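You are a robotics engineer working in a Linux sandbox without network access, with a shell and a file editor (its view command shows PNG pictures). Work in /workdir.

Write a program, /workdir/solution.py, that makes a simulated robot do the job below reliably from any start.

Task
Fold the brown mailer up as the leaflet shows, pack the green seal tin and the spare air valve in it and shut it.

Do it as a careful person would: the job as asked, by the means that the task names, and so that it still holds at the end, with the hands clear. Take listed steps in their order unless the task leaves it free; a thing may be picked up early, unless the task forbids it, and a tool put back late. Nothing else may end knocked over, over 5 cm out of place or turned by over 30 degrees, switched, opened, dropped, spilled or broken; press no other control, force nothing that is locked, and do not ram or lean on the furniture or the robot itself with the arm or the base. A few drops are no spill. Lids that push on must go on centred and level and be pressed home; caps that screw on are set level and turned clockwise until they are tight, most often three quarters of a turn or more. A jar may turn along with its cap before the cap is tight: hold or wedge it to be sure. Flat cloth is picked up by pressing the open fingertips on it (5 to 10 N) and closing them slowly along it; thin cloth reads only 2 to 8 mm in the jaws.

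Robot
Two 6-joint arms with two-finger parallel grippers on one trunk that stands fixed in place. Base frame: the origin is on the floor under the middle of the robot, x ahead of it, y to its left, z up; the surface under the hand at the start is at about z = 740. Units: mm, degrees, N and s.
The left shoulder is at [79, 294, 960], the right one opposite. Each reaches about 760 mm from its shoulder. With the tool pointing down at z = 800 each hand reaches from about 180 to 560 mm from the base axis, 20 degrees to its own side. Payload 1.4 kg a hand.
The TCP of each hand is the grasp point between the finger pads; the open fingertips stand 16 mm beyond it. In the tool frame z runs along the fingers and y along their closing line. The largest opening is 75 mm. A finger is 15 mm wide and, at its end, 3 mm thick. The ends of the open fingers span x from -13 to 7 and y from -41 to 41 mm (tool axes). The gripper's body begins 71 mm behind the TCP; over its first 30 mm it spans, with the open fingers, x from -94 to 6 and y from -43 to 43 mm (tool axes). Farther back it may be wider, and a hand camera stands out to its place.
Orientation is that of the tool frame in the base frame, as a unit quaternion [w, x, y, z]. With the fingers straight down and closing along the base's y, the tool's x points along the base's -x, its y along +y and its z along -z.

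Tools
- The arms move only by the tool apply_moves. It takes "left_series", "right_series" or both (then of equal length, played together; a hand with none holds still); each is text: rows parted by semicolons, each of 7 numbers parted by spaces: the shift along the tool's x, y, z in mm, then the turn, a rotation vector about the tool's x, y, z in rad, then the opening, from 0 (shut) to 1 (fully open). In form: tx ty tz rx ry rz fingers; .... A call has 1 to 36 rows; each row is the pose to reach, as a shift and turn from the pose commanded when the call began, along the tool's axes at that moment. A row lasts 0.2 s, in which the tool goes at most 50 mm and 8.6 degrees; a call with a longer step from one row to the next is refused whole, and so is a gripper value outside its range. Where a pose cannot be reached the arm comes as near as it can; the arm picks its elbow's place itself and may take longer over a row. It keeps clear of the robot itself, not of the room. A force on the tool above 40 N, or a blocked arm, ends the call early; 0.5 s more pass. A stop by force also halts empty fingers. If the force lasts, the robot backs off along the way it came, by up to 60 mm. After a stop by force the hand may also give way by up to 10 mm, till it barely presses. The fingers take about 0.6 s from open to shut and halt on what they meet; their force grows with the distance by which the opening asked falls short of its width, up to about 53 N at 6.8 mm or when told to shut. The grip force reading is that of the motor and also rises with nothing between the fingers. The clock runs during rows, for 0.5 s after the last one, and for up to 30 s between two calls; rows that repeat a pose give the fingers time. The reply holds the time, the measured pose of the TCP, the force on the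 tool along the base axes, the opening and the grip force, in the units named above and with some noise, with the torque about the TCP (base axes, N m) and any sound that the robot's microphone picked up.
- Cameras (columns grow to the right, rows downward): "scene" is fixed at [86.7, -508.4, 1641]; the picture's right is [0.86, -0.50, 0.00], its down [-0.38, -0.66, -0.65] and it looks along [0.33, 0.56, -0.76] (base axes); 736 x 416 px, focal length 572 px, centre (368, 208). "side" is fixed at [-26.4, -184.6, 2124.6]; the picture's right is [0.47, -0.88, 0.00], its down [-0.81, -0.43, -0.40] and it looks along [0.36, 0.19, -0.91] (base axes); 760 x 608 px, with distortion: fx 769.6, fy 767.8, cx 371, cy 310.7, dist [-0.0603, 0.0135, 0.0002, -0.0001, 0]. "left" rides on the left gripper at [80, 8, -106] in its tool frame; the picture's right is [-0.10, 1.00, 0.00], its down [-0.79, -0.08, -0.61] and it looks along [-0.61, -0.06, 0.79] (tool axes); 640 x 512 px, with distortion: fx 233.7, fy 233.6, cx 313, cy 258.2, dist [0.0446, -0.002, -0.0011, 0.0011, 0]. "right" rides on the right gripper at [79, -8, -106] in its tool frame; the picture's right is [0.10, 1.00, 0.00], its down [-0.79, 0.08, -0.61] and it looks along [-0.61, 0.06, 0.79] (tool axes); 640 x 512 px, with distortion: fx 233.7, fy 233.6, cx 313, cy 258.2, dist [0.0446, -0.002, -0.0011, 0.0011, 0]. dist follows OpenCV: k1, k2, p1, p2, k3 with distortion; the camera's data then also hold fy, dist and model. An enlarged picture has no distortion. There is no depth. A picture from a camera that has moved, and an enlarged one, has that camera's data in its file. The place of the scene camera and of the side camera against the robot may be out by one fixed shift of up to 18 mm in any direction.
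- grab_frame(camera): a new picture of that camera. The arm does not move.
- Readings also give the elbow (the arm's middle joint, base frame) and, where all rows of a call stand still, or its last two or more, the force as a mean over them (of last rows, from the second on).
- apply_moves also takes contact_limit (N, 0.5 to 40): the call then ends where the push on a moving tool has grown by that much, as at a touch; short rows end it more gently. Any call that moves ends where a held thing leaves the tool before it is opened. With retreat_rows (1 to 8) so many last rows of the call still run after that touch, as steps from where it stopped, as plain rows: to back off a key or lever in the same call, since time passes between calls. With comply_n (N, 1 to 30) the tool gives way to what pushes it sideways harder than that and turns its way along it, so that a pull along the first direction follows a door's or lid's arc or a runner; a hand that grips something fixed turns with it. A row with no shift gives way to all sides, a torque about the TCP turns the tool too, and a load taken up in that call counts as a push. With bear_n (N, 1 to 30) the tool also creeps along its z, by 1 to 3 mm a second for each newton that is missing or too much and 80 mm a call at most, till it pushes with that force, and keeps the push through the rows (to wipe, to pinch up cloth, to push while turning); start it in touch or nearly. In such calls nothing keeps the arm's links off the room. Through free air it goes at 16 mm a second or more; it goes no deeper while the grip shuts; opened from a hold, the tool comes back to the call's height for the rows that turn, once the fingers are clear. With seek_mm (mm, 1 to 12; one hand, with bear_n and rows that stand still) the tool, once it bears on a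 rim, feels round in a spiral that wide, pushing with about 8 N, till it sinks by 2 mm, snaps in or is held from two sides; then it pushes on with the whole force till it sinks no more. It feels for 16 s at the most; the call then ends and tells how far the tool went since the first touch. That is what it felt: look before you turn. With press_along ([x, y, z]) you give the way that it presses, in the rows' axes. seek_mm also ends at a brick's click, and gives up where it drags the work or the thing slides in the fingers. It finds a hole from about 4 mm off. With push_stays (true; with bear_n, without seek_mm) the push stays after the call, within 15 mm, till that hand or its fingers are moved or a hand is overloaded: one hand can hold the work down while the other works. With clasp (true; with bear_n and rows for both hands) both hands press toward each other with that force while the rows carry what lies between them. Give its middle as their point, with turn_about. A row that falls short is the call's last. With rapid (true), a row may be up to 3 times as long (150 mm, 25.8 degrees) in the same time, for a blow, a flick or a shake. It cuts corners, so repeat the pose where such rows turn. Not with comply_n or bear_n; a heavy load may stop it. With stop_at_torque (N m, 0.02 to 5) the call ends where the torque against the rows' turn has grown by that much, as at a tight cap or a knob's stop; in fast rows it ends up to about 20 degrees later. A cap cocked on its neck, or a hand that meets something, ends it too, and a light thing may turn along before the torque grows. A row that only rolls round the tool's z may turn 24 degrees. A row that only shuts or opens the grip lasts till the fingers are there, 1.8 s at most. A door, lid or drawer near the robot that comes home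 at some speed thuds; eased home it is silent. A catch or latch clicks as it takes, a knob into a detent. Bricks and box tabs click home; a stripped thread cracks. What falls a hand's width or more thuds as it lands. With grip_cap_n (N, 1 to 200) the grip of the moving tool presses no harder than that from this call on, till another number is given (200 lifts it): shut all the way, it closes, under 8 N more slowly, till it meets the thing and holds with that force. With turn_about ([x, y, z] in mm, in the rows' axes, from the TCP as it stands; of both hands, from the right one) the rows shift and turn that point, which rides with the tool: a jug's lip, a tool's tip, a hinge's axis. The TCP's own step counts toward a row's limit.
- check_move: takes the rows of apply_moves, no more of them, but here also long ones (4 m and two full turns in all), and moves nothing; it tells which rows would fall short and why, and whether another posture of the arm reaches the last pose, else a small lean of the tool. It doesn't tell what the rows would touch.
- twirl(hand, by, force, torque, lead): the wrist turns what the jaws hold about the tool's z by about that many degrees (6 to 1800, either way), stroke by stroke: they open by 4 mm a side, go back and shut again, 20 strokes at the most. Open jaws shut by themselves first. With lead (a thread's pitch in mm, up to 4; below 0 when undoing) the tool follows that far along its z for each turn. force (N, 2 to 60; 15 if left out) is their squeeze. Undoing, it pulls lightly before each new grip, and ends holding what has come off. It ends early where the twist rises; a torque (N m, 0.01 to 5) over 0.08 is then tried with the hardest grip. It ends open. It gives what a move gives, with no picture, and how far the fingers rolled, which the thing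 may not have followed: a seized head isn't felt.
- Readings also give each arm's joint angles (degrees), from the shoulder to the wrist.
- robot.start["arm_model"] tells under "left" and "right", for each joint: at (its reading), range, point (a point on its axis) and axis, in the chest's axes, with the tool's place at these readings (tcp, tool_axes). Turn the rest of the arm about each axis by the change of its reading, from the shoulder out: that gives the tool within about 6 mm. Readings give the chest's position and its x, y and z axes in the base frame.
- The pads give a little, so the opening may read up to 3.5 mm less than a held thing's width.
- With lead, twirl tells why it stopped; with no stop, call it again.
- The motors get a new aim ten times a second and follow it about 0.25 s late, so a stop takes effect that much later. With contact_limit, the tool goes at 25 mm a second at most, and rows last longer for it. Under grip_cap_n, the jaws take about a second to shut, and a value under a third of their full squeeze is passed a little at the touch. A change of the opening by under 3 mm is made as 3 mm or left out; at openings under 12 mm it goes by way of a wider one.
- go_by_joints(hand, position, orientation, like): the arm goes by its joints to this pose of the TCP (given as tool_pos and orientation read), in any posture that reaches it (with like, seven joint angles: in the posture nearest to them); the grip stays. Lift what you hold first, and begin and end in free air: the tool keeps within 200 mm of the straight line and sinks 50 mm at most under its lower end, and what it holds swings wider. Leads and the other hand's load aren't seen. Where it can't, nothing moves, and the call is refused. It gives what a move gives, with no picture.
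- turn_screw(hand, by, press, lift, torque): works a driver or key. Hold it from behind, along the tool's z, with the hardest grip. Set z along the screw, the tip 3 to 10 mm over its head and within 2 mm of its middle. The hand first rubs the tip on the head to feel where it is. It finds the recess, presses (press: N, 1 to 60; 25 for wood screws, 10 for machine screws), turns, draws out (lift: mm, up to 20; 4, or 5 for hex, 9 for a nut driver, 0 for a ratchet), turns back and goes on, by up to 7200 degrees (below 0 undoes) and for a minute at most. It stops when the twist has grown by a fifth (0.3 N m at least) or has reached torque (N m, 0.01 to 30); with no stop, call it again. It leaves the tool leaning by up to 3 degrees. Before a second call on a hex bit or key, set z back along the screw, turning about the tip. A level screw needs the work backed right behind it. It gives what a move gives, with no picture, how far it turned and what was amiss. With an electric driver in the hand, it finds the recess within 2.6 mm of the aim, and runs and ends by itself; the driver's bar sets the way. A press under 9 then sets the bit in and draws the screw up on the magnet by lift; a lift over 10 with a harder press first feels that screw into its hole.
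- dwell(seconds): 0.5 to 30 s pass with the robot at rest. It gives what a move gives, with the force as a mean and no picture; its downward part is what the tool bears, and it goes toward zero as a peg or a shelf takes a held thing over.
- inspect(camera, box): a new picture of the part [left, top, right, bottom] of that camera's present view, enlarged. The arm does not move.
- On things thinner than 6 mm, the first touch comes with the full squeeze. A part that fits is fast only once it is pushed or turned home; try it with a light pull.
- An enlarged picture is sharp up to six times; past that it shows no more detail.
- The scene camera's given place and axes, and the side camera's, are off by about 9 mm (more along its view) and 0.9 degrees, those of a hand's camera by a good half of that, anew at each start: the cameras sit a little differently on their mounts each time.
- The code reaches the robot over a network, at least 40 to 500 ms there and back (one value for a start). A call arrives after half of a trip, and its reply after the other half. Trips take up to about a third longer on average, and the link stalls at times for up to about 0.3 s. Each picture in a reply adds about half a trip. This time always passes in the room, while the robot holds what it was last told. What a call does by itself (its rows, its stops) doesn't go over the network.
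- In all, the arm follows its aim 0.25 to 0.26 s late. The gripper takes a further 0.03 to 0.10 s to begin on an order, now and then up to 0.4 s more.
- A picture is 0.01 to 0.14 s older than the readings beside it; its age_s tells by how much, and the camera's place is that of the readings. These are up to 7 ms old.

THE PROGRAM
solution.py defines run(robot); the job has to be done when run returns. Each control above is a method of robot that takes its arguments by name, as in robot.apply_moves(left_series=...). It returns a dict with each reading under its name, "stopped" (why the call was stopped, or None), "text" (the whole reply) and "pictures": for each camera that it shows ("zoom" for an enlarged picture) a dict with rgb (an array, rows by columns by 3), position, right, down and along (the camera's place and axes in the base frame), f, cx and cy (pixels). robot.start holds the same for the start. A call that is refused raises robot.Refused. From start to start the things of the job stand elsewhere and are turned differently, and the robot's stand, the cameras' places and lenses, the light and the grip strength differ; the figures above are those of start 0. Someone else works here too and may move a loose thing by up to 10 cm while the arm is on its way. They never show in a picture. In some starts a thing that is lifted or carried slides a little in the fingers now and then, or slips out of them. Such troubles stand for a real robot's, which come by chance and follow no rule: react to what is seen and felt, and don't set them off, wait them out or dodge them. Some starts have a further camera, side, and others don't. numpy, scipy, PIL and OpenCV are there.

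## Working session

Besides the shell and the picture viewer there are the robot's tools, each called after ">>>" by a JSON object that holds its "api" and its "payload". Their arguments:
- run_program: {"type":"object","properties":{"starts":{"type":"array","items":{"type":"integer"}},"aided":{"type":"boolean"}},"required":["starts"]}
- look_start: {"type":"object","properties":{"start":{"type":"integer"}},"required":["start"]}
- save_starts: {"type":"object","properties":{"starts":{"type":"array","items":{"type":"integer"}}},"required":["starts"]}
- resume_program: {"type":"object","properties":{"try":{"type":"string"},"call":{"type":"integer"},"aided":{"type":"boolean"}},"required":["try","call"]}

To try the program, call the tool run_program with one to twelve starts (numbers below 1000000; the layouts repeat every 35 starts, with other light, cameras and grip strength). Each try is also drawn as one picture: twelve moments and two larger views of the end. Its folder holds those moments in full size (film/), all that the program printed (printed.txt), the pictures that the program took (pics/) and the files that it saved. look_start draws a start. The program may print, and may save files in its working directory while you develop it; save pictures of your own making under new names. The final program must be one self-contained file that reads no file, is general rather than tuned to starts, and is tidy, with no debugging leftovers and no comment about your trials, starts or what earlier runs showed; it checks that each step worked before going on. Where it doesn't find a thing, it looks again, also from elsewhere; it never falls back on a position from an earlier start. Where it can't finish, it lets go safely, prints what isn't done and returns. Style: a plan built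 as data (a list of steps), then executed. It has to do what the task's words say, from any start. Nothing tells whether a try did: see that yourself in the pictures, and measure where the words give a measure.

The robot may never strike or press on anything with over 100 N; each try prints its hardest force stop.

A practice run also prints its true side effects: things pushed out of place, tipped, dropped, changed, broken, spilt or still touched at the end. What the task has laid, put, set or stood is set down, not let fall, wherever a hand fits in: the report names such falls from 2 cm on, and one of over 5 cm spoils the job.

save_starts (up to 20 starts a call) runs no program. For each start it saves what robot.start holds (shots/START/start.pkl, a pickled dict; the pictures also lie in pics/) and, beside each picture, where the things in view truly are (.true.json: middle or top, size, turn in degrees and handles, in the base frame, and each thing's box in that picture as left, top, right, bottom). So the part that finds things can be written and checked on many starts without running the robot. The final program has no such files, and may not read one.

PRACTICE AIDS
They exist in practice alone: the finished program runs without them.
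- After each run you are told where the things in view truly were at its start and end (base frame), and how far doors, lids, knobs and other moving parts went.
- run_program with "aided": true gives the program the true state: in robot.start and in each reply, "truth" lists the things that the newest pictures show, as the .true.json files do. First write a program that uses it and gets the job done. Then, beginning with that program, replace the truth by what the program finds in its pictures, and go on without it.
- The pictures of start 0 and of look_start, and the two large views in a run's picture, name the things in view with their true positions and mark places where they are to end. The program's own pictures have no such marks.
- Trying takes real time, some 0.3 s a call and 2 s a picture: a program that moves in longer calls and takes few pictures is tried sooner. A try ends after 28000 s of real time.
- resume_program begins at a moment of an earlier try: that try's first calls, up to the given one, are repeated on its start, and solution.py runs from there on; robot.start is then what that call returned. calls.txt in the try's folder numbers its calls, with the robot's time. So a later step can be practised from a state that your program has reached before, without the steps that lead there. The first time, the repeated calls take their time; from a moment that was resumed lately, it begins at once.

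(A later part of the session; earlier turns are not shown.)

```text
truly, at the start (base frame, mm): brown mailer middle [404.0, 35.0, 741.0], turned -115.0 degrees; green seal tin middle [362.0, 298.0, 748.0], turned 155.0 degrees; brown mailer inside top [407.0, 34.0, 743.0], turned -115.0 degrees; spare air valve middle [414.0, -302.0, 749.0], turned -6.0 degrees; brown mailer left front ear middle [377.0, 171.0, 741.0], turned to -0.0 degrees (shut 90.0, open 0.0); brown mailer right wall top middle [338.0, -108.0, 741.0], turned to -0.0 degrees (shut 90.0, open 0.0); brown mailer right inner wall middle [324.0, -138.0, 741.0], turned to -0.0 degrees (shut 90.0, open 0.0); brown mailer right outer wall middle [352.0, -77.0, 741.0], turned to -0.0 degrees (shut 90.0, open 0.0); brown mailer right front ear middle [283.0, -33.0, 741.0], turned to -0.0 degrees (shut 90.0, open 0.0); brown mailer left outer wall middle [455.0, 148.0, 741.0], turned to -0.0 degrees (shut 90.0, open 0.0); brown mailer left wall top middle [470.0, 179.0, 741.0], turned to -0.0 degrees (shut 90.0, open 0.0); brown mailer front wall middle [329.0, 70.0, 741.0], turned to 0.0 degrees (shut 90.0, open 0.0); brown mailer right back ear middle [430.0, -100.0, 741.0], turned to 0.0 degrees (shut 90.0, open 0.0); brown mailer left inner wall middle [483.0, 209.0, 741.0], turned to -0.0 degrees (shut 90.0, open 0.0); brown mailer left back ear middle [524.0, 104.0, 741.0], turned to 0.0 degrees (shut 90.0, open 0.0); brown mailer right lid wing middle [508.0, -127.0, 741.0], turned to 0.0 degrees (shut 90.0, open 0.0)
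truly, at the end (base frame, mm): brown mailer middle [433.0, -16.0, 741.0], turned -114.0 degrees; green seal tin middle [438.0, 12.0, 751.0], turned 132.0 degrees; brown mailer inside top [437.0, -17.0, 743.0], turned -114.0 degrees; spare air valve middle [420.0, -47.0, 752.0], turned -23.0 degrees; brown mailer right wall top middle [397.0, -98.0, 803.0], turned to 90.2 degrees (shut 90.0, open 0.0); brown mailer right outer wall middle [395.0, -101.0, 772.0], turned to 89.5 degrees (shut 90.0, open 0.0); brown mailer right front ear middle [370.0, -87.0, 771.0], turned to 89.4 degrees (shut 90.0, open 0.0); brown mailer right inner wall middle [398.0, -95.0, 773.0], turned to 89.1 degrees (shut 90.0, open 0.0); brown mailer right lid wing middle [402.0, -90.0, 778.0], turned to 94.3 degrees (shut 90.0, open 0.0); brown mailer right back ear middle [423.0, -110.0, 770.0], turned to 89.5 degrees (shut 90.0, open 0.0); brown mailer left front ear middle [442.0, 78.0, 771.0], turned to 89.4 degrees (shut 90.0, open 0.0); brown mailer left wall top middle [469.0, 67.0, 803.0], turned to 82.8 degrees (shut 90.0, open 0.0); brown mailer left outer wall middle [471.0, 70.0, 772.0], turned to 89.6 degrees (shut 90.0, open 0.0); brown mailer left inner wall middle [468.0, 63.0, 774.0], turned to 96.5 degrees (shut 90.0, open 0.0); brown mailer left lid wing middle [466.0, 57.0, 778.0], turned to 94.6 degrees (shut 90.0, open 0.0); brown mailer front wall middle [385.0, 5.0, 772.0], turned to 89.2 degrees (shut 90.0, open 0.0)
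truly, parts that move: brown mailer left front ear turns from 90 (shut) to 0 (open) degrees: -0 at the start, -22.3 to 165.7 on the way, 89.4 at the end; brown mailer right wall top turns from 90 (shut) to 0 (open) degrees: -0 at the start, -0.1 to 98.8 on the way, 90.2 at the end; brown mailer right inner wall turns from 90 (shut) to 0 (open) degrees: -0 at the start, -0.1 to 110.8 on the way, 89.1 at the end; brown mailer right outer wall turns from 90 (shut) to 0 (open) degrees: -0 at the start, -2 to 90.4 on the way, 89.5 at the end; brown mailer right front ear turns from 90 (shut) to 0 (open) degrees: -0 at the start, -22.3 to 164.2 on the way, 89.4 at the end; brown mailer left outer wall turns from 90 (shut) to 0 (open) degrees: -0 at the start, -1.4 to 90.4 on the way, 89.6 at the end; brown mailer left wall top turns from 90 (shut) to 0 (open) degrees: -0 at the start, -0 to 99.2 on the way, 82.8 at the end; brown mailer front wall turns from 90 (shut) to 0 (open) degrees: 0 at the start, -2.4 to 146.1 on the way, 89.2 at the end
turn the blank: stopped in row 2 (left hand): the force on the tool passed its limit at 40 N (the readings are from after the stop); the commanded pose is now the measured one
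The mailer is folded, packed and shut.

start 104: the program ran to its end; ended at 879 s after 542 calls; force stops 0; side effects: none; picture: runs/159_start104/film.png
truly, at the start (base frame, mm): brown mailer middle [275.0, 28.0, 741.0], turned -107.0 degrees; green seal tin middle [394.0, 297.0, 748.0], turned 74.0 degrees; brown mailer inside top [278.0, 26.0, 743.0], turned -107.0 degrees; spare air valve middle [466.0, -250.0, 749.0], turned 15.0 degrees; leaflet middle [588.0, 403.0, 873.0], turned -90.0 degrees; brown mailer left inner wall middle [330.0, 210.0, 741.0], turned to -0.0 degrees (shut 90.0, open 0.0); brown mailer right inner wall middle [219.0, -155.0, 741.0], turned to -0.0 degrees (shut 90.0, open 0.0); brown mailer right wall top middle [229.0, -124.0, 741.0], turned to -0.0 degrees (shut 90.0, open 0.0); brown mailer left wall top middle [321.0, 179.0, 741.0], turned to -0.0 degrees (shut 90.0, open 0.0); brown mailer right back ear middle [319.0, -104.0, 741.0], turned to 0.0 degrees (shut 90.0, open 0.0); brown mailer right lid wing middle [400.0, -120.0, 741.0], turned to 0.0 degrees (shut 90.0, open 0.0); brown mailer right outer wall middle [239.0, -91.0, 741.0], turned to -0.0 degrees (shut 90.0, open 0.0)
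truly, at the end (base frame, mm): brown mailer middle [436.0, 4.0, 741.0], turned -106.0 degrees; green seal tin middle [447.0, 28.0, 751.0], turned 55.0 degrees; brown mailer inside top [440.0, 3.0, 743.0], turned -106.0 degrees; spare air valve middle [435.0, -30.0, 752.0], turned -16.0 degrees; brown mailer right wall top middle [411.0, -83.0, 803.0], turned to 81.9 degrees (shut 90.0, open 0.0); brown mailer right front ear middle [383.0, -74.0, 771.0], turned to 89.5 degrees (shut 90.0, open 0.0); brown mailer right outer wall middle [410.0, -86.0, 772.0], turned to 89.6 degrees (shut 90.0, open 0.0); brown mailer right inner wall middle [412.0, -79.0, 774.0], turned to 97.4 degrees (shut 90.0, open 0.0); brown mailer right lid wing middle [415.0, -73.0, 778.0], turned to 94.9 degrees (shut 90.0, open 0.0); brown mailer left front ear middle [433.0, 99.0, 771.0], turned to 89.5 degrees (shut 90.0, open 0.0); brown mailer right back ear middle [439.0, -90.0, 770.0], turned to 89.5 degrees (shut 90.0, open 0.0); brown mailer left wall top middle [462.0, 91.0, 803.0], turned to 81.6 degrees (shut 90.0, open 0.0); brown mailer left outer wall middle [463.0, 94.0, 772.0], turned to 89.6 degrees (shut 90.0, open 0.0); brown mailer left inner wall middle [461.0, 87.0, 774.0], turned to 97.6 degrees (shut 90.0, open 0.0); brown mailer left lid wing middle [460.0, 80.0, 778.0], turned to 95.5 degrees (shut 90.0, open 0.0); brown mailer front wall middle [387.0, 18.0, 772.0], turned to 89.2 degrees (shut 90.0, open 0.0)
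truly, parts that move: brown mailer left inner wall turns from 90 (shut) to 0 (open) degrees: -0 at the start, -0 to 110.5 on the way, 97.6 at the end; brown mailer right inner wall turns from 90 (shut) to 0 (open) degrees: -0 at the start, -0.1 to 110.5 on the way, 97.4 at the end; brown mailer right wall top turns from 90 (shut) to 0 (open) degrees: -0 at the start, -0.1 to 98.6 on the way, 81.9 at the end; brown mailer left wall top turns from 90 (shut) to 0 (open) degrees: -0 at the start, -0 to 99.6 on the way, 81.6 at the end; brown mailer right back ear turns from 90 (shut) to 0 (open) degrees: 0 at the start, -0.1 to 149.5 on the way, 89.5 at the end; brown mailer right lid wing turns from 90 (shut) to 0 (open) degrees: 0 at the start, 0 to 161.7 on the way, 94.9 at the end; brown mailer right outer wall turns from 90 (shut) to 0 (open) degrees: -0 at the start, -1.9 to 90.4 on the way, 89.6 at the end; brown mailer left outer wall turns from 90 (shut) to 0 (open) degrees: -0 at the start, -1.4 to 90.5 on the way, 89.6 at the end
The mailer is folded, packed and shut.
```

```bash
cd /workdir && cp solution.py final_159.py && rm -rf lib_159 && cp -r lib lib_159 && ls runs/159_start96 runs/159_start96/pics | tail -30 && cat runs/159_start96/calls.txt | tail -70
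```

```text
201_right.json
201_right.png
216_left.json
216_left.png
217_right.json
217_right.png
226_left.json
226_left.png
227_right.json
227_right.png
235_left.json
235_left.png
236_right.json
236_right.png
250_left.json
250_left.png
251_right.json
251_right.png
260_left.json
260_left.png
261_right.json
261_right.png
269_left.json
269_left.png
270_right.json
270_right.png
284_left.json
284_left.png
285_right.json
285_right.png
183 297.1 s grab_frame
184 297.2 s grab_frame
185 300.5 s apply_moves
186 301.7 s apply_moves
187 303.5 s apply_moves
188 304.2 s apply_moves
189 306.5 s apply_moves
190 308.3 s apply_moves
191 310.3 s apply_moves
192 310.3 s grab_frame
193 310.4 s grab_frame
194 312.9 s apply_moves
195 314.4 s apply_moves
196 315.2 s apply_moves
197 316.0 s apply_moves
198 316.9 s apply_moves
199 318.5 s apply_moves
200 319.5 s apply_moves
201 319.5 s grab_frame
202 319.6 s grab_frame
203 323.6 s apply_moves
204 328.9 s apply_moves
205 334.5 s dwell
206 336.8 s apply_moves
207 341.7 s apply_moves
208 344.1 s apply_moves
209 351.9 s apply_moves
210 352.7 s apply_moves
211 360.3 s dwell
212 362.3 s apply_moves
213 364.5 s apply_moves
214 364.5 s grab_frame
215 364.7 s grab_frame
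216 367.9 s apply_moves
217 369.1 s apply_moves
218 370.9 s apply_moves
219 371.9 s apply_moves
220 373.9 s apply_moves
221 375.6 s apply_moves
222 377.6 s apply_moves
223 377.7 s grab_frame
224 377.8 s grab_frame
225 380.1 s apply_moves
226 381.7 s apply_moves
227 382.5 s apply_moves
228 383.5 s apply_moves
229 384.2 s apply_moves
230 385.8 s apply_moves
231 386.8 s apply_moves
232 386.9 s grab_frame
233 387.0 s grab_frame
234 390.9 s apply_moves
235 396.1 s apply_moves
236 401.7 s dwell
237 403.9 s apply_moves
238 408.9 s apply_moves
239 411.2 s apply_moves
240 419.0 s apply_moves
241 419.8 s apply_moves
242 427.3 s dwell
243 429.3 s apply_moves
244 431.5 s apply_moves
245 431.6 s grab_frame
246 431.7 s grab_frame
247 435.0 s apply_moves
248 436.2 s apply_moves
249 438.0 s apply_moves
250 439.0 s apply_moves
251 440.8 s apply_moves
252 442.5 s apply_moves
```

```bash
cd /workdir && cat lib/c_view.py lib/d_mailer.py lib/e_eyes.py
```

```text
# ---------------------------------------------------------------- pictures

CELL = 3.0
MAP_X, MAP_Y = np.arange(0, 950, CELL), np.arange(-800, 800, CELL)
LEAFLET_WIDTH, LEAFLET_HEIGHT, LEAFLET_LEAN = 420, 297, 27
MOUNT_SPREAD = vec(5, 5, 5, 0.5, 0.5, 0.5)
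FINGER_DEPTH = vec(1.7, 0, -2.9, 0, 0, 0)
FINGER_SLANT = vec((-10.8, 10.9), (-14.6, 6.9), (-20.1, -0.1), (-25.8, -9.1), (-32.3, -19.1), (-38.2, -28.1), (-43.1, -35.1))
FINGER_BACK = vec((2.4, 11.9), (3.6, 4.9), (5.0, -3.1), (6.4, -11.1), (9.5, -19.1), (13.7, -29.1), (17.8, -39.1), (21.5, -48.1))


class View:
    """A picture with its camera's lens and place, and which of its pixels show card, table or the green tin."""

    def __init__(self, picture):
        self.focal = vec(picture["f"], picture.get("fy", picture["f"]))
        self.centre = vec(picture["cx"], picture["cy"])
        self.dist = vec(*picture.get("dist", (0, 0, 0, 0, 0)))
        u, _, v = np.linalg.svd(np.c_[picture["right"], picture["down"], picture["along"]])
        self.place, self.doubt = (vec(*picture["position"]), u @ v), 1.0
        red, green, blue = cv2.split(cv2.GaussianBlur(np.asarray(picture["rgb"], np.float32), (0, 0), 0.6))
        tint = (red - blue) / (red + blue + 20)
        self.tint = tint - np.median(tint[abs(tint - 0.02) < 0.1])
        self.warmth = self.tint * (red + blue + 20)
        self.light = np.maximum(np.maximum(red, green), blue)
        self.green = (2 * green - red - blue) / (2 * green + red + blue + 40) > 0.08
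        self.card = (self.tint > 0.09) & ~self.green
        self.table = (self.tint < -0.08) & (self.tint > -0.36) & ~self.green
        self.evidence = np.select([self.card, self.table], [1.0, -1.0], -0.1).astype(np.float32)

    def project(self, points, place=None):
        p, R = place or self.place
        local = (points - p) @ R
        depth = np.maximum(local[..., 2], 1e-3)
        x, y = np.clip(local[..., 0] / depth, -2.5, 2.5), np.clip(local[..., 1] / depth, -2.5, 2.5)
        k1, k2, p1, p2, k3 = self.dist
        r2 = x * x + y * y
        k = 1 + r2 * (k1 + r2 * (k2 + r2 * k3))
        bent = x * k + 2 * p1 * x * y + p2 * (r2 + 2 * x * x), y * k + p1 * (r2 + 2 * y * y) + 2 * p2 * x * y
        return np.stack(bent, -1) * self.focal + self.centre

    def normals(self, points, tangents, place=None):
        uv = self.project(points, place)
        along = unit(self.project(points + tangents, place) - uv)
        return uv, np.c_[-along[:, 1], along[:, 0]]

    def from_above(self, height, *images):
        """The images as maps of the plane at this height over the table (rows along y, columns along x)."""
        uv = self.project(np.stack(np.broadcast_arrays(MAP_X, MAP_Y[:, None], TABLE + height), -1))
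        return [np.nan_to_num(sample(image, uv)) for image in images]


def sample(image, uv):
    return map_coordinates(np.asarray(image, np.float32), [uv[..., 1], uv[..., 0]], order=1, cval=np.nan)


def peaks(scores, offsets, least):
    """For each row, the offset of its best score to a part of a step, and whether it counts."""
    scores = np.nan_to_num(scores)
    best = scores.argmax(1)
    at, rows = np.clip(best, 1, scores.shape[1] - 2), np.arange(len(best))
    a, b, c = scores[rows, at - 1], scores[rows, at], scores[rows, at + 1]
    part = np.clip(0.5 * (a - c) / np.minimum(a - 2 * b + c, -1e-6), -0.5, 0.5)
    return offsets[at] + part * (offsets[1] - offsets[0]), (b > least) & (at == best)


def displaced(place, change):
    p, R = place
    return p + change[:3], turn(np.radians(change[3:6])) @ R


def finger_outline(gap):
    points, tangents = [], []
    for side in (-1, 1):
        slant = np.c_[FINGER_SLANT[:, 0], np.full(len(FINGER_SLANT), side * gap / 2), FINGER_SLANT[:, 1]]
        back = np.c_[np.full(len(FINGER_BACK), 7.0), side * (gap / 2 + FINGER_BACK[:, 0]), FINGER_BACK[:, 1]]
        for line, sense in ((slant, side), (back, -side)):
            for a, b in zip(line, line[1:]):
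                points += [a + f * (b - a) for f in (0.125, 0.375, 0.625, 0.875)]
                tangents += [sense * unit(b - a)] * 4
        points += [vec(7, side * (gap / 2 + y), 14.7) for y in (1.2, 1.4, 1.6, 1.8)]
        tangents += [vec(0, -1, 0)] * 4
    return np.array(points), np.array(tangents)


def fit_mount(view, nominal, gap):
    """How the hand camera really sits, from the outline of the open fingers; None if they aren't clear."""
    points, tangents = finger_outline(gap)
    mount = np.zeros(6)
    for reach in (22, 12, 6, 3, 2):
        uv, normals = view.normals(points, tangents, displaced(nominal, mount))
        offsets = np.arange(-reach - 3, reach + 3.1, 0.5)
        line = sample(view.light, uv[:, None] + normals[:, None] * offsets[:, None])
        dark_inside = line[:, 2:-10] < np.minimum(100, 0.7 * line[:, 10:-2])
        shift, found = peaks((line[:, 7:-5] - line[:, 5:-7]) * dark_inside, offsets[6:-6], 12)
        seen = uv + normals * shift[:, None]

        def residuals(x):
            return ((view.project(points, displaced(nominal, x)) - seen) * normals).sum(1)[found]

        mount, _ = refine(residuals, mount, 0, MOUNT_SPREAD, reach / 5)
    return mount + FINGER_DEPTH if found.sum() > 85 and np.median(abs(residuals(mount))) < 0.35 else None


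def blobs(mask):
    """The connected parts of a map as arrays of their cells' places, largest first."""
    count, labels, stats, _ = cv2.connectedComponentsWithStats(mask.astype(np.uint8), connectivity=4)
    for label in sorted(range(1, count), key=lambda i: -stats[i, cv2.CC_STAT_AREA]):
        if stats[label, cv2.CC_STAT_AREA] >= 50:
            rows, columns = np.nonzero(labels == label)
            yield np.c_[MAP_X[columns], MAP_Y[rows]], labels == label


def find_table(views):
    """How far ahead the near edge of the table lies."""
    votes = sum(view.from_above(0, view.table)[0] for view in views)
    cells, _ = next(blobs(cv2.morphologyEx(np.uint8(votes > 0.5), cv2.MORPH_OPEN, np.ones((5, 5)))), ((), None))
    require(len(cells) > 10000, "the table is not in view")
    return np.percentile([cells[cells[:, 1] == y, 0].min() for y in np.unique(cells[:, 1])[::5]], 30)


def find_leaflet(view, edge):
    """The right end of the leaflet's lower edge and the way it leans, from its white margin; None if it isn't in view."""
    ground = view.table | view.card
    white = ~ground & (view.light > 0.7 * np.median(view.light[view.table]))
    evidence, = view.from_above(0, 1.0 * white - ground)
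    allowed = (abs(MAP_X - edge - 305) < 125) & (abs(MAP_Y[:, None] - 200) < 250)
    cells, found = np.stack(np.meshgrid(*[np.arange(-150, 151) * CELL] * 2), -1), []
    for facing in range(-30, 31, 2):
        depth, along = cells @ level(facing)[:2], cells @ level(facing + 90)[:2]
        inward = np.minimum(depth, along)
        template = np.float32(np.sign(inward) * (abs(inward) < 16) * (depth < 60) * (along < LEAFLET_WIDTH))
        _, score, _, (column, row) = cv2.minMaxLoc(cv2.filter2D(evidence, -1, template) * allowed / abs(template).sum())
        found.append((score, MAP_X[column], MAP_Y[row], facing))
    score, x, y, facing = max(found)
    return (vec(x, y, TABLE), facing) if score > 0.45 else None


@dataclass
class Sighting:
    """A thing in a picture, whole or cut off by its rim. The smear is how far its height shifts its outline."""
    centre: np.ndarray
    yaw: float
    whole: bool
    smear: float
    outline: np.ndarray

    @staticmethod
    def best(sightings):
        return min(filter(None, sightings), key=lambda each: (not each.whole, each.smear), default=None)


def find_thing(view, name):
    """The best sighting of the tin or the valve in this picture; None if there is none."""
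    ground = view.table | view.card
    thing, ground, shown = view.from_above(10, view.green if name == TIN else ~ground & ~view.green, ground, view.light >= 0)
    thing = cv2.morphologyEx(np.uint8(thing > 0.5), cv2.MORPH_CLOSE, np.ones((3, 3)))
    thing = cv2.morphologyEx(thing, cv2.MORPH_OPEN, np.ones((3, 3)))
    found = []
    for cells, mask in blobs(thing):
        if len(cells) < 700:
            rim = (cv2.dilate(np.uint8(mask), np.ones((7, 7))) - cv2.dilate(np.uint8(mask), np.ones((3, 3)))) > 0
            (_, _), sides, _ = cv2.minAreaRect(np.float32(cells))
            moments = cv2.moments(cv2.convexHull(np.float32(cells)))
            centre = vec(moments["m10"], moments["m01"]) / max(moments["m00"], 1)
            camera = view.place[0]
            smear = 19 * np.linalg.norm(centre - camera[:2]) / (camera[2] - TABLE)
            excess, whole = np.sort(sides) + CELL - SIZE[name], shown[rim].mean() > 0.9
            if ground[rim].sum() > 0.85 * shown[rim].sum() and (excess.min() > -9 or not whole) and excess.max() < 9 + smear < 44:
                yaw = heading((moments["mu20"] - moments["mu02"], 2 * moments["mu11"])) / 2
                found.append(Sighting(centre, yaw, whole, smear, cells))
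    return Sighting.best(found)


# ---------------------------------------------------------------- the mailer
# Its frame: origin on the table under the middle of the base, x to its right, y toward the lid.

BOARD, LID_SHUT = 3.0, 86
BACK_CREASE, FRONT_CREASE, LID_CREASE = vec(0, 51.5, 1.5), vec(0, -51.5, 1.5), vec(0, 51.5, 62.5)
BLANK_MIDDLE, BLANK_RADIUS = vec(0, 35, 0), 240.0
CAMERA_SPREAD = vec(0.8, 0.8, 0.8, 0.25, 0.25, 0.25)


def blank_panels():
    """Name -> (parent, point on the crease, axis of folding up, outline in the flat blank)."""
    def both(half):
        return half + [(-x, y) for x, y in half[::-1]]

    panels = {
        "base": (None, (0, 51.5), (-1, 0), both([(93.3, -51.5), (93.3, 51.5)])),
        "front": ("base", (0, -51.5), (-1, 0), both([(4, -103), (9, -107), (10.7, -112.8), (91, -112.8), (91, -51.5)])),
        "back": ("base", (0, 51.5), (1, 0), both([(91, 51.5), (91, 113.4)])),
        "lid": ("back", (0, 112.5), (1, 0), both([(83, 112.5), (83, 213.6)])),
        "flap": ("lid", (0, 212), (1, 0), both([(77.8, 212), (77.8, 249), (75.3, 258.6), (67.8, 265.8), (58, 268.4)])),
    }
    ear = [(90, 55.2), (134.5, 55.2), (138, 58.7), (138, 95.2), (113.6, 109.3), (90, 110.8)]
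    wing = [(82, 116.5), (91.5, 117.6), (101, 120.7), (110, 127.4), (121, 139.3), (134.6, 158.8), (134.6, 188.5), (82, 207.3)]
    for hand, s in SIDE.items():
        for name, parent, hinge, outline in (
                ("front ear", "front", 90, [(x, -y) for x, y in ear]),
                ("back ear", "back", 90, ear),
                ("wing", "lid", 82, wing),
                ("outer", "base", 93.3, [(93.3, -53.2), (155, -53.2), (155, 53.2), (93.3, 53.2)]),
                ("top", hand + " outer", 154.4, [(154.4, -48.8), (161.1, -48.8), (161.1, 48.8), (154.4, 48.8)]),
                ("inner", hand + " top", 161.1, [(161.1, -48.6), (221, -46.1), (221, 46.1), (161.1, 48.6)])):
            panels[f"{hand} {name}"] = parent, (s * hinge, 0), (0, -s), [(s * x, y) for x, y in outline]
    return panels


def panel_rim(outline, step=5.0):
    """Rows of point and tangent round both faces of a panel."""
    corners = np.c_[vec(*outline), np.zeros(len(outline))]
    rows = [np.r_[a + f * (b - a), unit(b - a)] for a, b in zip(corners, np.roll(corners, -1, 0))
            for f in np.linspace(0, 1, max(1, int(np.linalg.norm(b - a) / step)), endpoint=False)]
    return np.array([rows + vec(0, 0, z, 0, 0, 0) for z in (-BOARD / 2, BOARD / 2)])


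PANELS = blank_panels()
RIMS = {name: panel_rim(panel[3]) for name, panel in PANELS.items()}


class Mailer:
    """Where the mailer lies and how far each crease is folded. While tipped, it lies on its back wall."""

    def __init__(self, place, angles=None, tipped=False):
        self.place, self.tipped = vec(*place), tipped
        self.angles = {**dict.fromkeys(PANELS, 0.0), **(angles or {})}

    def changed(self, values, names=()):
        return Mailer(values[:3], {**self.angles, **dict(zip(names, values[3:]))}, self.tipped)

    @property
    def axes(self):
        return about(UP, self.place[2])

    def point(self, local):
        return vec(*self.place[:2], TABLE) + self.axes @ local

    def local(self, point):
        return (point - self.point((0, 0, 0))) @ self.axes

    def tool(self, hand, point, along, camera, gap=None, push=(0, 0, 0), of=TIP):
        """A tool pose from the fingertip's place, the fingers' direction and the camera's side; mirrored for the left."""
        mirror = vec(SIDE[hand], 1, 1)
        axes = self.axes @ frame(mirror * along, mirror * camera)
        return Pose(self.point(mirror * point), axes, gap, of, self.axes @ (mirror * push))

    def rims(self):
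        """For each panel, the points and tangents round its faces in the base frame."""
        frames, rims = {None: (self.axes, self.point((0, 0, BOARD / 2)))}, []
        angles = {**self.angles, "base": self.angles["back"] * self.tipped}
        for name, (parent, hinge, axis, _) in PANELS.items():
            (R, p), hinge, fold = frames[parent], vec(*hinge, 0), about((*axis, 0), angles[name])
            R, p = frames[name] = R @ fold, p + R @ (hinge - fold @ hinge)
            rims.append(np.concatenate([p + RIMS[name][..., :3] @ R.T, RIMS[name][..., 3:] @ R.T], -1))
        return rims

    def outline(self):
        rows = np.concatenate([rim.reshape(-1, 6) for rim in self.rims()])
        return rows[:, :3], rows[:, 3:]

    def silhouette(self, shape, project):
        mask, rims = np.zeros(shape, np.uint8), self.rims()
        pixels = np.int32(np.round(8 * project(np.concatenate([rim.reshape(-1, 6)[:, :3] for rim in rims]))))
        for faces in np.split(pixels, np.cumsum([2 * rim.shape[1] for rim in rims])[:-1]):
            cv2.fillConvexPoly(mask, cv2.convexHull(faces), 1, shift=3)
        return mask

    def agreement(self, views):
        return sum(float((view.evidence * self.silhouette(view.card.shape, view.project)).sum()) for view in views)


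def match_blank(evidence, yaws):
    """The flat blank that best explains a map of the table, and which share of it is seen."""
    half, best = int((BLANK_RADIUS + 90) / CELL), (-np.inf, None)
    padded = np.pad(np.float32(evidence), half)
    for yaw in yaws:
        inside = Mailer((0, 0, yaw)).silhouette((2 * half + 1,) * 2, lambda points: points[:, :2] / CELL + half)
        template = np.float32(2.0 * inside - cv2.dilate(inside, np.ones((21, 21))))
        _, score, _, (column, row) = cv2.minMaxLoc(cv2.matchTemplate(padded, template, cv2.TM_CCORR))
        if score / inside.sum() > best[0]:
            best = score / inside.sum(), Mailer((MAP_X[column], MAP_Y[row], wrap(yaw)))
    return best[1], best[0]


def find_edges(view, mailer, place, reach):
    """Which outline points lie on the silhouette, with their outward normals and where the picture has them."""
    uv, normals = view.normals(*mailer.outline(), place)
    mask = mailer.silhouette(view.card.shape, lambda points: view.project(points, place))
    index, uv, normals = np.tile(np.arange(len(uv)), 2), np.r_[uv, uv], np.r_[normals, -normals]
    free = (sample(mask, uv + 1.8 * normals) < 0.1) & (sample(mask, uv + 5 * normals) < 0.1)
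    index, uv, normals = index[free], uv[free], normals[free]
    offsets = np.arange(-reach - 3, reach + 3.1, 0.5)
    spots = uv[:, None] + normals[:, None] * offsets[:, None]
    warmth, tint, light = (sample(image, spots) for image in (view.warmth, view.tint, view.light))
    background = (tint[:, 12:] < -0.06) | ((tint[:, 12:] < 0.05) & (light[:, 12:] > 110))
    contrast = (warmth[:, 5:-7] - warmth[:, 7:-5]) * (tint[:, 2:-10] > 0.07) * background
    shift, found = peaks(contrast * np.exp(-(offsets[6:-6] / reach) ** 2 / 2), offsets[6:-6], 4)
    return index[found], normals[found], (uv + normals * shift[:, None])[found]


def fit_camera(view, mailer):
    """The camera's true place against the mailer, with its information; None where the edges don't fit."""
    change, points = np.zeros(6), mailer.outline()[0]
    for reach in (22, 13, 7, 4, 3):
        index, normals, seen = find_edges(view, mailer, displaced(view.place, change), reach)
        if len(index) < 60:
            return None

        def residuals(x):
            return ((view.project(points[index], displaced(view.place, x)) - seen) * normals).sum(1)

        change, information = refine(residuals, change, 0, vec(30, 30, 30, 10, 10, 10), reach / 6)
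    return (displaced(view.place, change), information) if np.median(abs(residuals(change))) < 0.5 else None


def search_mailer(views, guess, loose):
    """A rough fit of a mailer that may lie far from the guess."""
    random, spread = np.random.default_rng(0), np.r_[60, 60, 20, np.full(len(loose), 30)]
    best = [np.r_[guess.place, [guess.angles[name] for name in loose]]]
    for scale in (1, 0.6, 0.35, 0.2):
        trials = [x + scale * spread * random.normal(size=len(x)) for x in best for _ in range(300 // len(best))]
        best = sorted(best + trials, key=lambda x: -guess.changed(x, loose).agreement(views))[:6]
    return guess.changed(best[0], loose)


def fit_mailer(views, guess, loose, doubt):
    """The mailer as the pictures show it, and its misfit. The loose creases may be far from the guess, the others a little."""
    names = [*loose, *(name for name, angle in guess.angles.items() if angle and name not in loose)]
    x = np.r_[guess.place, [guess.angles[name] for name in names]]
    spread = np.r_[doubt, doubt, doubt / 2, np.full(len(loose), 30), np.full(len(names) - len(loose), 4)]
    start, most = x.copy(), [LID_SHUT if name == "lid" else np.inf for name in ("x", "y", "yaw", *names)]
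    for scale in (0.5, 0.25, 0.1):
        for i in range(3 + len(loose)):
            trials = [np.minimum(x + step * scale * spread[i] * np.eye(len(x))[i], most) for step in (0, -1, 1, -2, 2, -3, 3, -4, 4)]
            x = max(trials, key=lambda y: guess.changed(y, names).agreement(views) - 15 * np.sum(((y - start) / spread) ** 2))
    count = len(x)
    start, x = (np.r_[y, np.zeros(6 * len(views))] for y in (start, x))
    spread = np.concatenate([spread] + [view.doubt * CAMERA_SPREAD for view in views])
    for reach in (10, 6, 4, 3):
        def places(y):
            return [displaced(view.place, change) for view, change in zip(views, y[count:].reshape(-1, 6))]

        edges = [find_edges(view, guess.changed(x, names), place, reach) for view, place in zip(views, places(x))]

        def residuals(y):
            points = guess.changed(y, names).outline()[0]
            return np.concatenate([((view.project(points[index], place) - seen) * normals).sum(1) / 3
                                   for view, place, (index, normals, seen) in zip(views, places(y), edges)])

        if sum(len(index) for index, _, _ in edges) < 50:
            break
        x, _ = refine(residuals, x, start, spread, reach / 6, 2)
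    fitted = guess.changed(x, names)
    misfit = outline_misfit(views, places(x), fitted)
    fitted.angles = {name: (fitted if name in (*loose, "back") else guess).angles[name] for name in PANELS}
    return fitted, misfit


def outline_misfit(views, places, mailer):
    """Along the mailer's outline, the share of spots with table just inside it or card just outside."""
    wrong, right = 5, 0
    for view, place in zip(views, places):
        mask = mailer.silhouette(view.card.shape, lambda points: view.project(points, place))
        inside, outside = (cv2.distanceTransform(each, cv2.DIST_L2, 3) for each in (mask, 1 - mask))
        inside, outside = (inside > 3) & (inside < 8), (outside > 2) & (outside < 7)
        wrong += view.table[inside].sum() + view.card[outside].sum()
        right += view.card[inside].sum() + view.table[outside].sum()
    return wrong / (right + wrong)


# ---------------------------------------------------------------- the hands' cameras

class Eyes:
    """Takes pictures with the hands' cameras and calibrates the arms on the flat blank."""

    def __init__(self, body):
        self.body = body
        self.nominal = {}
        self.sightings = []

    def grab(self, camera):
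        return View(self.body.robot.grab_frame(camera=camera)["pictures"][camera])

    def look(self, hand):
        """A picture whose camera stands where the calibration puts it, with the motor angles."""
        view, arm = self.grab(hand), self.body.arms[hand]
        place, axes = view.place
        if hand not in self.nominal:
            p, R = self.body.reading(hand)
            self.nominal[hand] = R.T @ (place - p), R.T @ axes
        R = axes @ self.nominal[hand][1].T
        view.q = arm.solve(place - R @ self.nominal[hand][0], R)
        view.place, view.doubt = self.camera(hand, view.q), 1 + np.linalg.norm(arm.push) / 15
        return view

    def camera(self, hand, q, calibration=None):
        arm = self.body.arms[hand]
        p, R = arm.true_pose(q, calibration)
        offset, axes = displaced(self.nominal[hand], arm.mount)
        return p + R @ offset, R @ axes

    def find_mount(self, hand, view):
        mount = fit_mount(view, self.nominal[hand], self.body.gap(hand))
        if mount is not None:
            self.body.arms[hand].mount = mount
            view.place = self.camera(hand, view.q)
        return mount is not None

    def sight_blank(self, hand, view, blank):
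        """Adds one picture of the flat blank to the calibration, and corrects the blank's place."""
        evidence, = view.from_above(BOARD, 1.0 * view.card - view.table)
        apparent, share = match_blank(evidence, blank.place[2] + np.arange(-14, 15, 2))
        fit = fit_camera(view, apparent) if share > 0.2 else None
        if fit is not None:
            (p, R), information = fit
            spread = np.linalg.inv(information) + np.diag(vec(0.5, 0.5, 0.5, 0.15, 0.15, 0.15) ** 2)
            weight = np.linalg.cholesky(np.linalg.inv(spread)).T
            self.sightings.append((hand, view.q, apparent.local(p), apparent.axes.T @ R, weight))
            self.calibrate(blank)

    def misses(self, x):
        """For each sighting, how far these calibrations and this place of the blank miss it, in its own spreads."""
        count, rows = len(CALIBRATION_SPREAD), []
        blank = Mailer(x[2 * count:])
        for hand, q, place, axes, weight in self.sightings:
            p, R = self.camera(hand, q, x[count * HANDS.index(hand):][:count])
            rows.append(weight @ np.r_[p - blank.point(place), np.degrees(rotvec(R @ (blank.axes @ axes).T))])
        return np.array(rows)

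    def calibrate(self, blank):
        left, right = (self.body.arms[hand] for hand in HANDS)
        x = np.r_[left.calibration, right.calibration, blank.place]
        spread = 3 * np.r_[CALIBRATION_SPREAD, CALIBRATION_SPREAD, 50, 50, 20]
        x, _ = refine(lambda y: self.misses(y).ravel() / 3, x, np.r_[0 * x[:-3], blank.place], spread, 1.0)
        left.calibration, right.calibration, blank.place = np.split(x, [len(CALIBRATION_SPREAD), len(x) - 3])
        self.miss = np.sqrt((self.misses(x) ** 2).mean(1))
```

```bash
cd /workdir && cat L.py && python3 -c "
from PIL import Image
import glob
fs=['runs/159_start96/pics/'+n for n in ('200_left.png','201_right.png','216_left.png','217_right.png')]+['runs/154_start75/pics/227_left.png','runs/154_start75/pics/228_right.png']
W=Image.new('RGB',(1280,512*3))
for i,f in enumerate(fs): W.paste(Image.open(f),(640*(i%2),512*(i//2)))
W.save('v/a.png')
"; ls runs/159_start96/pics | tail -44 | grep png | tr '\n' ' '; cat lib/dev.py
```

```text
# development: loads the library
import glob,pickle,json,sys,time
exec(compile(''.join(open(f).read() for f in sorted(glob.glob('/workdir/lib/[a-z]_*.py')) if f[13] <= (sys.argv and globals().get('UPTO','z'))),'lib','exec'))
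np.set_printoptions(precision=1,suppress=True,linewidth=200)
def shot(n):
    s=pickle.load(open(f'/workdir/shots/{n}/start.pkl','rb')); T={}
    for f in glob.glob(f'/workdir/shots/{n}/pics/*.true.json'):
        for t in json.load(open(f))['things']: T[t['name']]=t
    return s,T
180_left.png 181_right.png 183_left.png 184_right.png 196_left.png 197_right.png 200_left.png 201_right.png 216_left.png 217_right.png 226_left.png 227_right.png 235_left.png 236_right.png 250_left.png 251_right.png 260_left.png 261_right.png 269_left.png 270_right.png 284_left.png 285_right.png 

# ---------------------------------------------------------------- development only
import pickle, base64, inspect, time, traceback
np.set_printoptions(precision=1, suppress=True, linewidth=200)
TN = {'front wall': 'front', 'back wall': 'back', 'tuck flap': 'flap', 'green seal tin': 'tin', 'spare air valve': 'valve'}
def short(n):
    n = n.replace('brown mailer ', '')
    return TN.get(n, n.replace(' wall top', ' top').replace(' lid wing', ' wing').replace(' wall', ''))
def abbr(n): return ''.join(w[0] for w in n.split()).upper() if ' ' in n else n
class Spy:
    """wraps the robot: counts calls, keeps the truth, says when rows fall short"""
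    def __init__(s, robot, calls=0):
        s.r = robot; s.start = robot.start; s.Refused = robot.Refused; s.truth = {}; s.when = {}; s.calls = calls; s.grabs = 0; s.clock = 0; s.keep(robot.start)
    def keep(s, r):
        for t in r.get('truth') or []: s.truth[short(t['name'])] = t; s.when[short(t['name'])] = s.calls
        s.clock = r.get('clock', s.clock)
        return r
    def __getattr__(s, name):
        def call(**kw):
            s.calls += 1; s.grabs += name == 'grab_frame'
            r = s.keep(getattr(s.r, name)(**kw))
            if r.get('stopped'): log('   STOP', caller(), r['stopped'][:110])
            if name == 'apply_moves' and 'short' in r['text']: log('   SHORT', caller(), [l for l in r['text'].split('\n') if 'short' in l][0][:160])
            for l in r.get('text', '').split('\n'):
                if 'heard' in l.lower(): log('   HEAR', caller(), l[:100])
            return r
        return call
    def fresh(s, n): return s.when.get(n, -99) >= s.calls - 2
    def angles(s): return {n: t['now'] for n, t in s.truth.items() if n in PANELS and s.fresh(n)}
    def place(s, tipped):
        if tipped:
            t = s.truth['back']; yaw = heading(t['axis']); return vec(*(vec(*t['pivot']) - 51.5 * level(yaw + 90))[:2], yaw)
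        t = s.truth['brown mailer']; return vec(*t['centre'][:2], t['yaw'])
SPY = None; LOG = []; RECORDS = []
def log(*a):
    LOG.append(f'{SPY.calls:4d} {SPY.clock:4.0f} ' + ' '.join(str(x) for x in a)); open('log.txt', 'w').write('\n'.join(LOG) + '\n')
def caller():
    f = inspect.currentframe().f_back
    while f:
        if isinstance(f.f_locals.get('self'), Job) and f.f_code.co_name not in ('locate', 'watch'): return f'{f.f_code.co_name}:{f.f_lineno}'
        f = f.f_back
_rows = Body.rows
def rows_checked(self, paths, step, swing):
    rows = _rows(self, paths, step, swing)
    for h, row in rows.items():
        Q = np.array([q for q, *_ in row]); sl = np.minimum(Q - JOINT_LOW, JOINT_HIGH - Q)
        if sl.min() < 0: log('   LIMIT', caller(), h, 'joint', sl.min(0).argmin() + 1, Q[sl.min(1).argmin()])
    return rows
Body.rows = rows_checked
_look = Eyes.look
def look_noted(self, hand):
    v = _look(self, hand); v.call, v.hand = SPY.grabs, hand; return v
Eyes.look = look_noted
_fit = fit_mailer
def fit_mailer(views, guess, loose, *more):
    rec = dict(where=caller(), views=[(v.call, v.hand, v.place, v.q, v.doubt) for v in views], guess=flat(guess), loose=loose, more=more, holder=JOB.holder)
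    import copy; rec = copy.deepcopy(rec); RECORDS.append(rec)
    if SPY.truth: rec.update(place=SPY.place(guess.tipped), angles=SPY.angles(), tilt=SPY.truth['brown mailer']['tilt'], z=SPY.truth['brown mailer']['centre'][2])
    pickle.dump(RECORDS, open('locates.pkl', 'wb'))
    m, mis = _fit(views, guess, loose, *more)
    if not SPY.truth:
        log(' loc', rec['where'], m.place.round().astype(int), ' '.join(f'{abbr(n)}={m.angles[n]:.0f}' for n in loose), f'mis {mis:.2f}', 'BAD' if mis > 0.07 else ''); return m, mis
    d = m.place - rec['place']; d[2] = wrap(d[2]); A = rec['angles']
    if 'gauge' not in JOB.__dict__ and mis < 0.04: JOB.gauge = d.copy()
    d = d - JOB.__dict__.get('gauge', 0)
    bad = np.linalg.norm(d[:2]) > 7 or abs(d[2]) > 3 or any(abs(m.angles[n] - A[n]) > 7 for n in loose if n in A) or mis > 0.07
    log(' loc', rec['where'], rec['place'].round().astype(int), 'err', d.round().astype(int), ' '.join(f'{abbr(n)}={a:.0f}' + (f'({m.angles[n] - a:+.0f})' if n in loose else '') for n, a in A.items() if n in loose or n in ("front",) and a > 5 or abs(a - m.angles[n]) > 3 + 7 * (n[-3:] in ('top', 'ner'))),
        f'tilt {rec["tilt"]}' if rec['tilt'] > 2 and not guess.tipped else '', f'mis {mis:.2f}', 'BAD' if bad else '')
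    return m, mis
_find = Job.find
def find_noted(self, name):
    r = _find(self, name)
    if name in SPY.truth: t = SPY.truth[name]; log(' find', name, t['centre'][:2], 'err', r[0] - t['centre'][:2], f"{wrap(2 * (r[1] - t['yaw'])) / 2:.0f}" if name == VALVE else '')
    else: log(' find', name, r[0], round(r[1]))
    return r
Job.find = find_noted
def flat(o):
    if isinstance(o, (Job, Body, Arm, Eyes, Mailer, Pose, Room)): return ('obj', type(o).__name__, {k: flat(v) for k, v in o.__dict__.items() if k not in ('robot', 'move') and not (k == 'arms' and isinstance(o, Room)) and not (k == 'body' and isinstance(o, Eyes))})
    if isinstance(o, dict): return {k: flat(v) for k, v in o.items() if k not in ('pictures', 'truth')}
    return o
def unflat(o):
    if isinstance(o, tuple) and len(o) == 3 and isinstance(o[0], str) and o[0] == 'obj':
        c = globals()[o[1]]; x = c.__new__(c); x.__dict__.update({k: unflat(v) for k, v in o[2].items()}); return x
    if isinstance(o, dict): return {k: unflat(v) for k, v in o.items()}
    return o
def checkpoint(name):
    pickle.dump((SPY.calls, flat(JOB)), open(f'ck_{name}.pkl', 'wb'))
def begin(robot):
    global SPY, JOB
    if STATE:
        calls, state = min((pickle.loads(base64.b64decode(s)) for s in STATE), key=lambda s: sum(np.abs(vec(*s[1][2]['body'][2]['reply'][h + '_tool_pos']) - robot.start[h + '_tool_pos']).sum() for h in HANDS) + abs(s[1][2]['body'][2]['reply']['clock'] - robot.start['clock'])); SPY = Spy(robot, calls); JOB = unflat(state)
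        for o, fresh in ((JOB, Job(SPY)),):
            for k, v in fresh.__dict__.items(): o.__dict__.setdefault(k, v)
            for h in HANDS:
                for k, v in fresh.body.arms[h].__dict__.items(): o.body.arms[h].__dict__.setdefault(k, v)
            for k, v in fresh.body.__dict__.items(): o.body.__dict__.setdefault(k, v)
        JOB.body.robot = SPY; JOB.eyes.body = JOB.body; JOB.move = JOB.body.move
        if JOB.room: JOB.room.arms = JOB.body.arms; JOB.stations = {n: JOB.room.station(n) for n in STATIONS}
    else:
        SPY = Spy(robot); JOB = Job(SPY)
    return JOB
TRACE = set()
_move = Body.move
def move_traced(self, paths, *a, **k):
    _move(self, paths, *a, **k); c = caller()
    if c and c.split(':')[0] in TRACE and inspect.currentframe().f_back.f_code.co_name != 'settle':
        if TRACE_PIC: SPY.grab_frame(camera=TRACE_PIC)
        st(c, *TRACE_NAMES)
Body.move = move_traced; TRACE_PIC = None; TRACE_NAMES = ()
_print = print
def print(*a):
    _print(*a); log('PRINT', *a)
def run(robot):
    job = begin(robot)
    for number, step in list(enumerate(PLAN))[FIRST:LAST]:
        checkpoint(number); log(f'== {number} {step.name}')
        try: ok = carry_out(step, job, robot.Refused)
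        except Exception: print(traceback.format_exc()[-700:]); return
        if not ok: print('NOT DONE', number, step.name); return
        if number == 0: log(' miss', job.eyes.miss, 'room', job.room.edge, job.room.corner, heading(job.room.leaflet_axes[:, 1]) - 90, [p.round().astype(int).tolist() for p in job.stations.values()], 'blank', job.mailer.place, SPY.place(False) if SPY.truth else '', job.seen, [SPY.truth.get('leaflet', {}).get(k) for k in ('centre', 'yaw')])
    checkpoint(min(LAST, len(PLAN))); print('DONE', f'{SPY.clock:.0f}s')
def st(tag, *names, pic=None):
    b, m = JOB.body, JOB.mailer
    if pic: SPY.grab_frame(camera=pic)
    F = lambda h: (vec(*b.reply[h + '_wrist_force']) @ m.axes).round().astype(int)
    log(f'   {tag}:', *[f"{h[0]} {m.local(b.pose(h).tip).round().astype(int)} F{F(h)} g{b.gap(h):.0f}" for h in HANDS], *[f"{abbr(n)}={SPY.truth[n]['now']:.0f}" for n in names if n in SPY.truth],
        *([m.local(vec(*SPY.truth['brown mailer']['centre'])).round(), f"{wrap(SPY.truth['brown mailer']['yaw'] - m.place[2]):.0f} tilt {SPY.truth['brown mailer']['tilt']}"] if pic else []))
SIDEN = lambda h: (h + ' outer', h + ' top', h + ' inner', h + ' front ear', h + ' back ear', 'front', 'back')
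```

View /workdir/v/a.png

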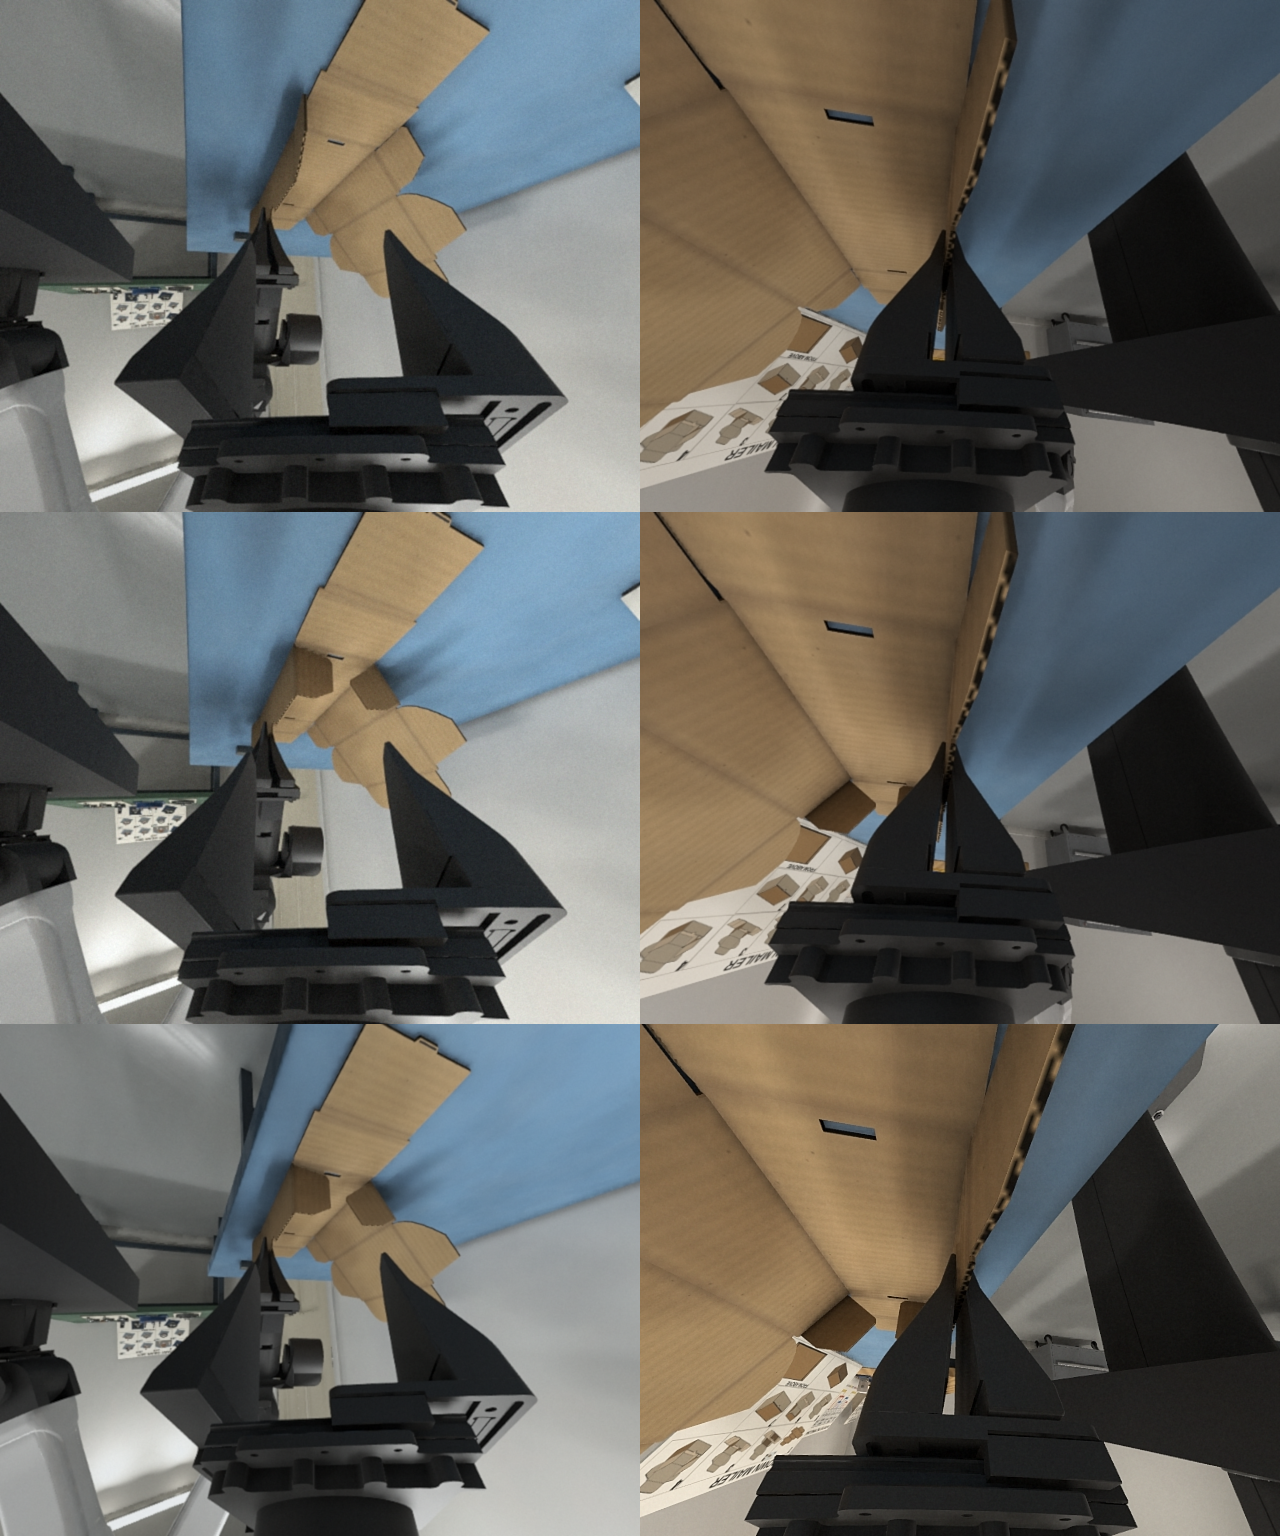

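```bash
cd /workdir && ls runs/154_start75 && grep -n "loc\|PRINT\|==" runs/154_start75/log.txt | sed -n 1,60p | cut -c1-150; cat rf.py | head -50
```

```text
calls.txt
film
film.png
pics
printed.txt
solution.py
# development: refits the saved locates offline
exec(open('/workdir/L.py').read())
import os
def records(run):
    for d in sorted(glob.glob(f'/workdir/runs/{run}*')):
        if not os.path.exists(d+'/locates.pkl'): continue
        pics=sorted(f for f in glob.glob(d+'/pics/*.png') if not os.path.basename(f).startswith('000'))
        for i,r in enumerate(pickle.load(open(d+'/locates.pkl','rb'))):
            r['id']=f"{d.split('/')[-1]}#{i}"; r['pics']=[pics[c-1] for c,*_ in r['views']]; yield r
def views(r):
    out=[]
    for f,(c,h,place,q,*more) in zip(r['pics'],r['views']):
        assert f.endswith(h+'.png'),(f,h)
        p=json.load(open(f[:-4]+'.json')); p['rgb']=cv2.imread(f)[...,::-1]; v=View(p); v.place=place; v.doubt=more[0] if more else 1; out.append(v)
    return out
def guess(r):
    g=r['guess'][2]; return Mailer(g['place'],g['angles'],g['tipped'])grep: runs/154_start75/log.txt: No such file or directory
```

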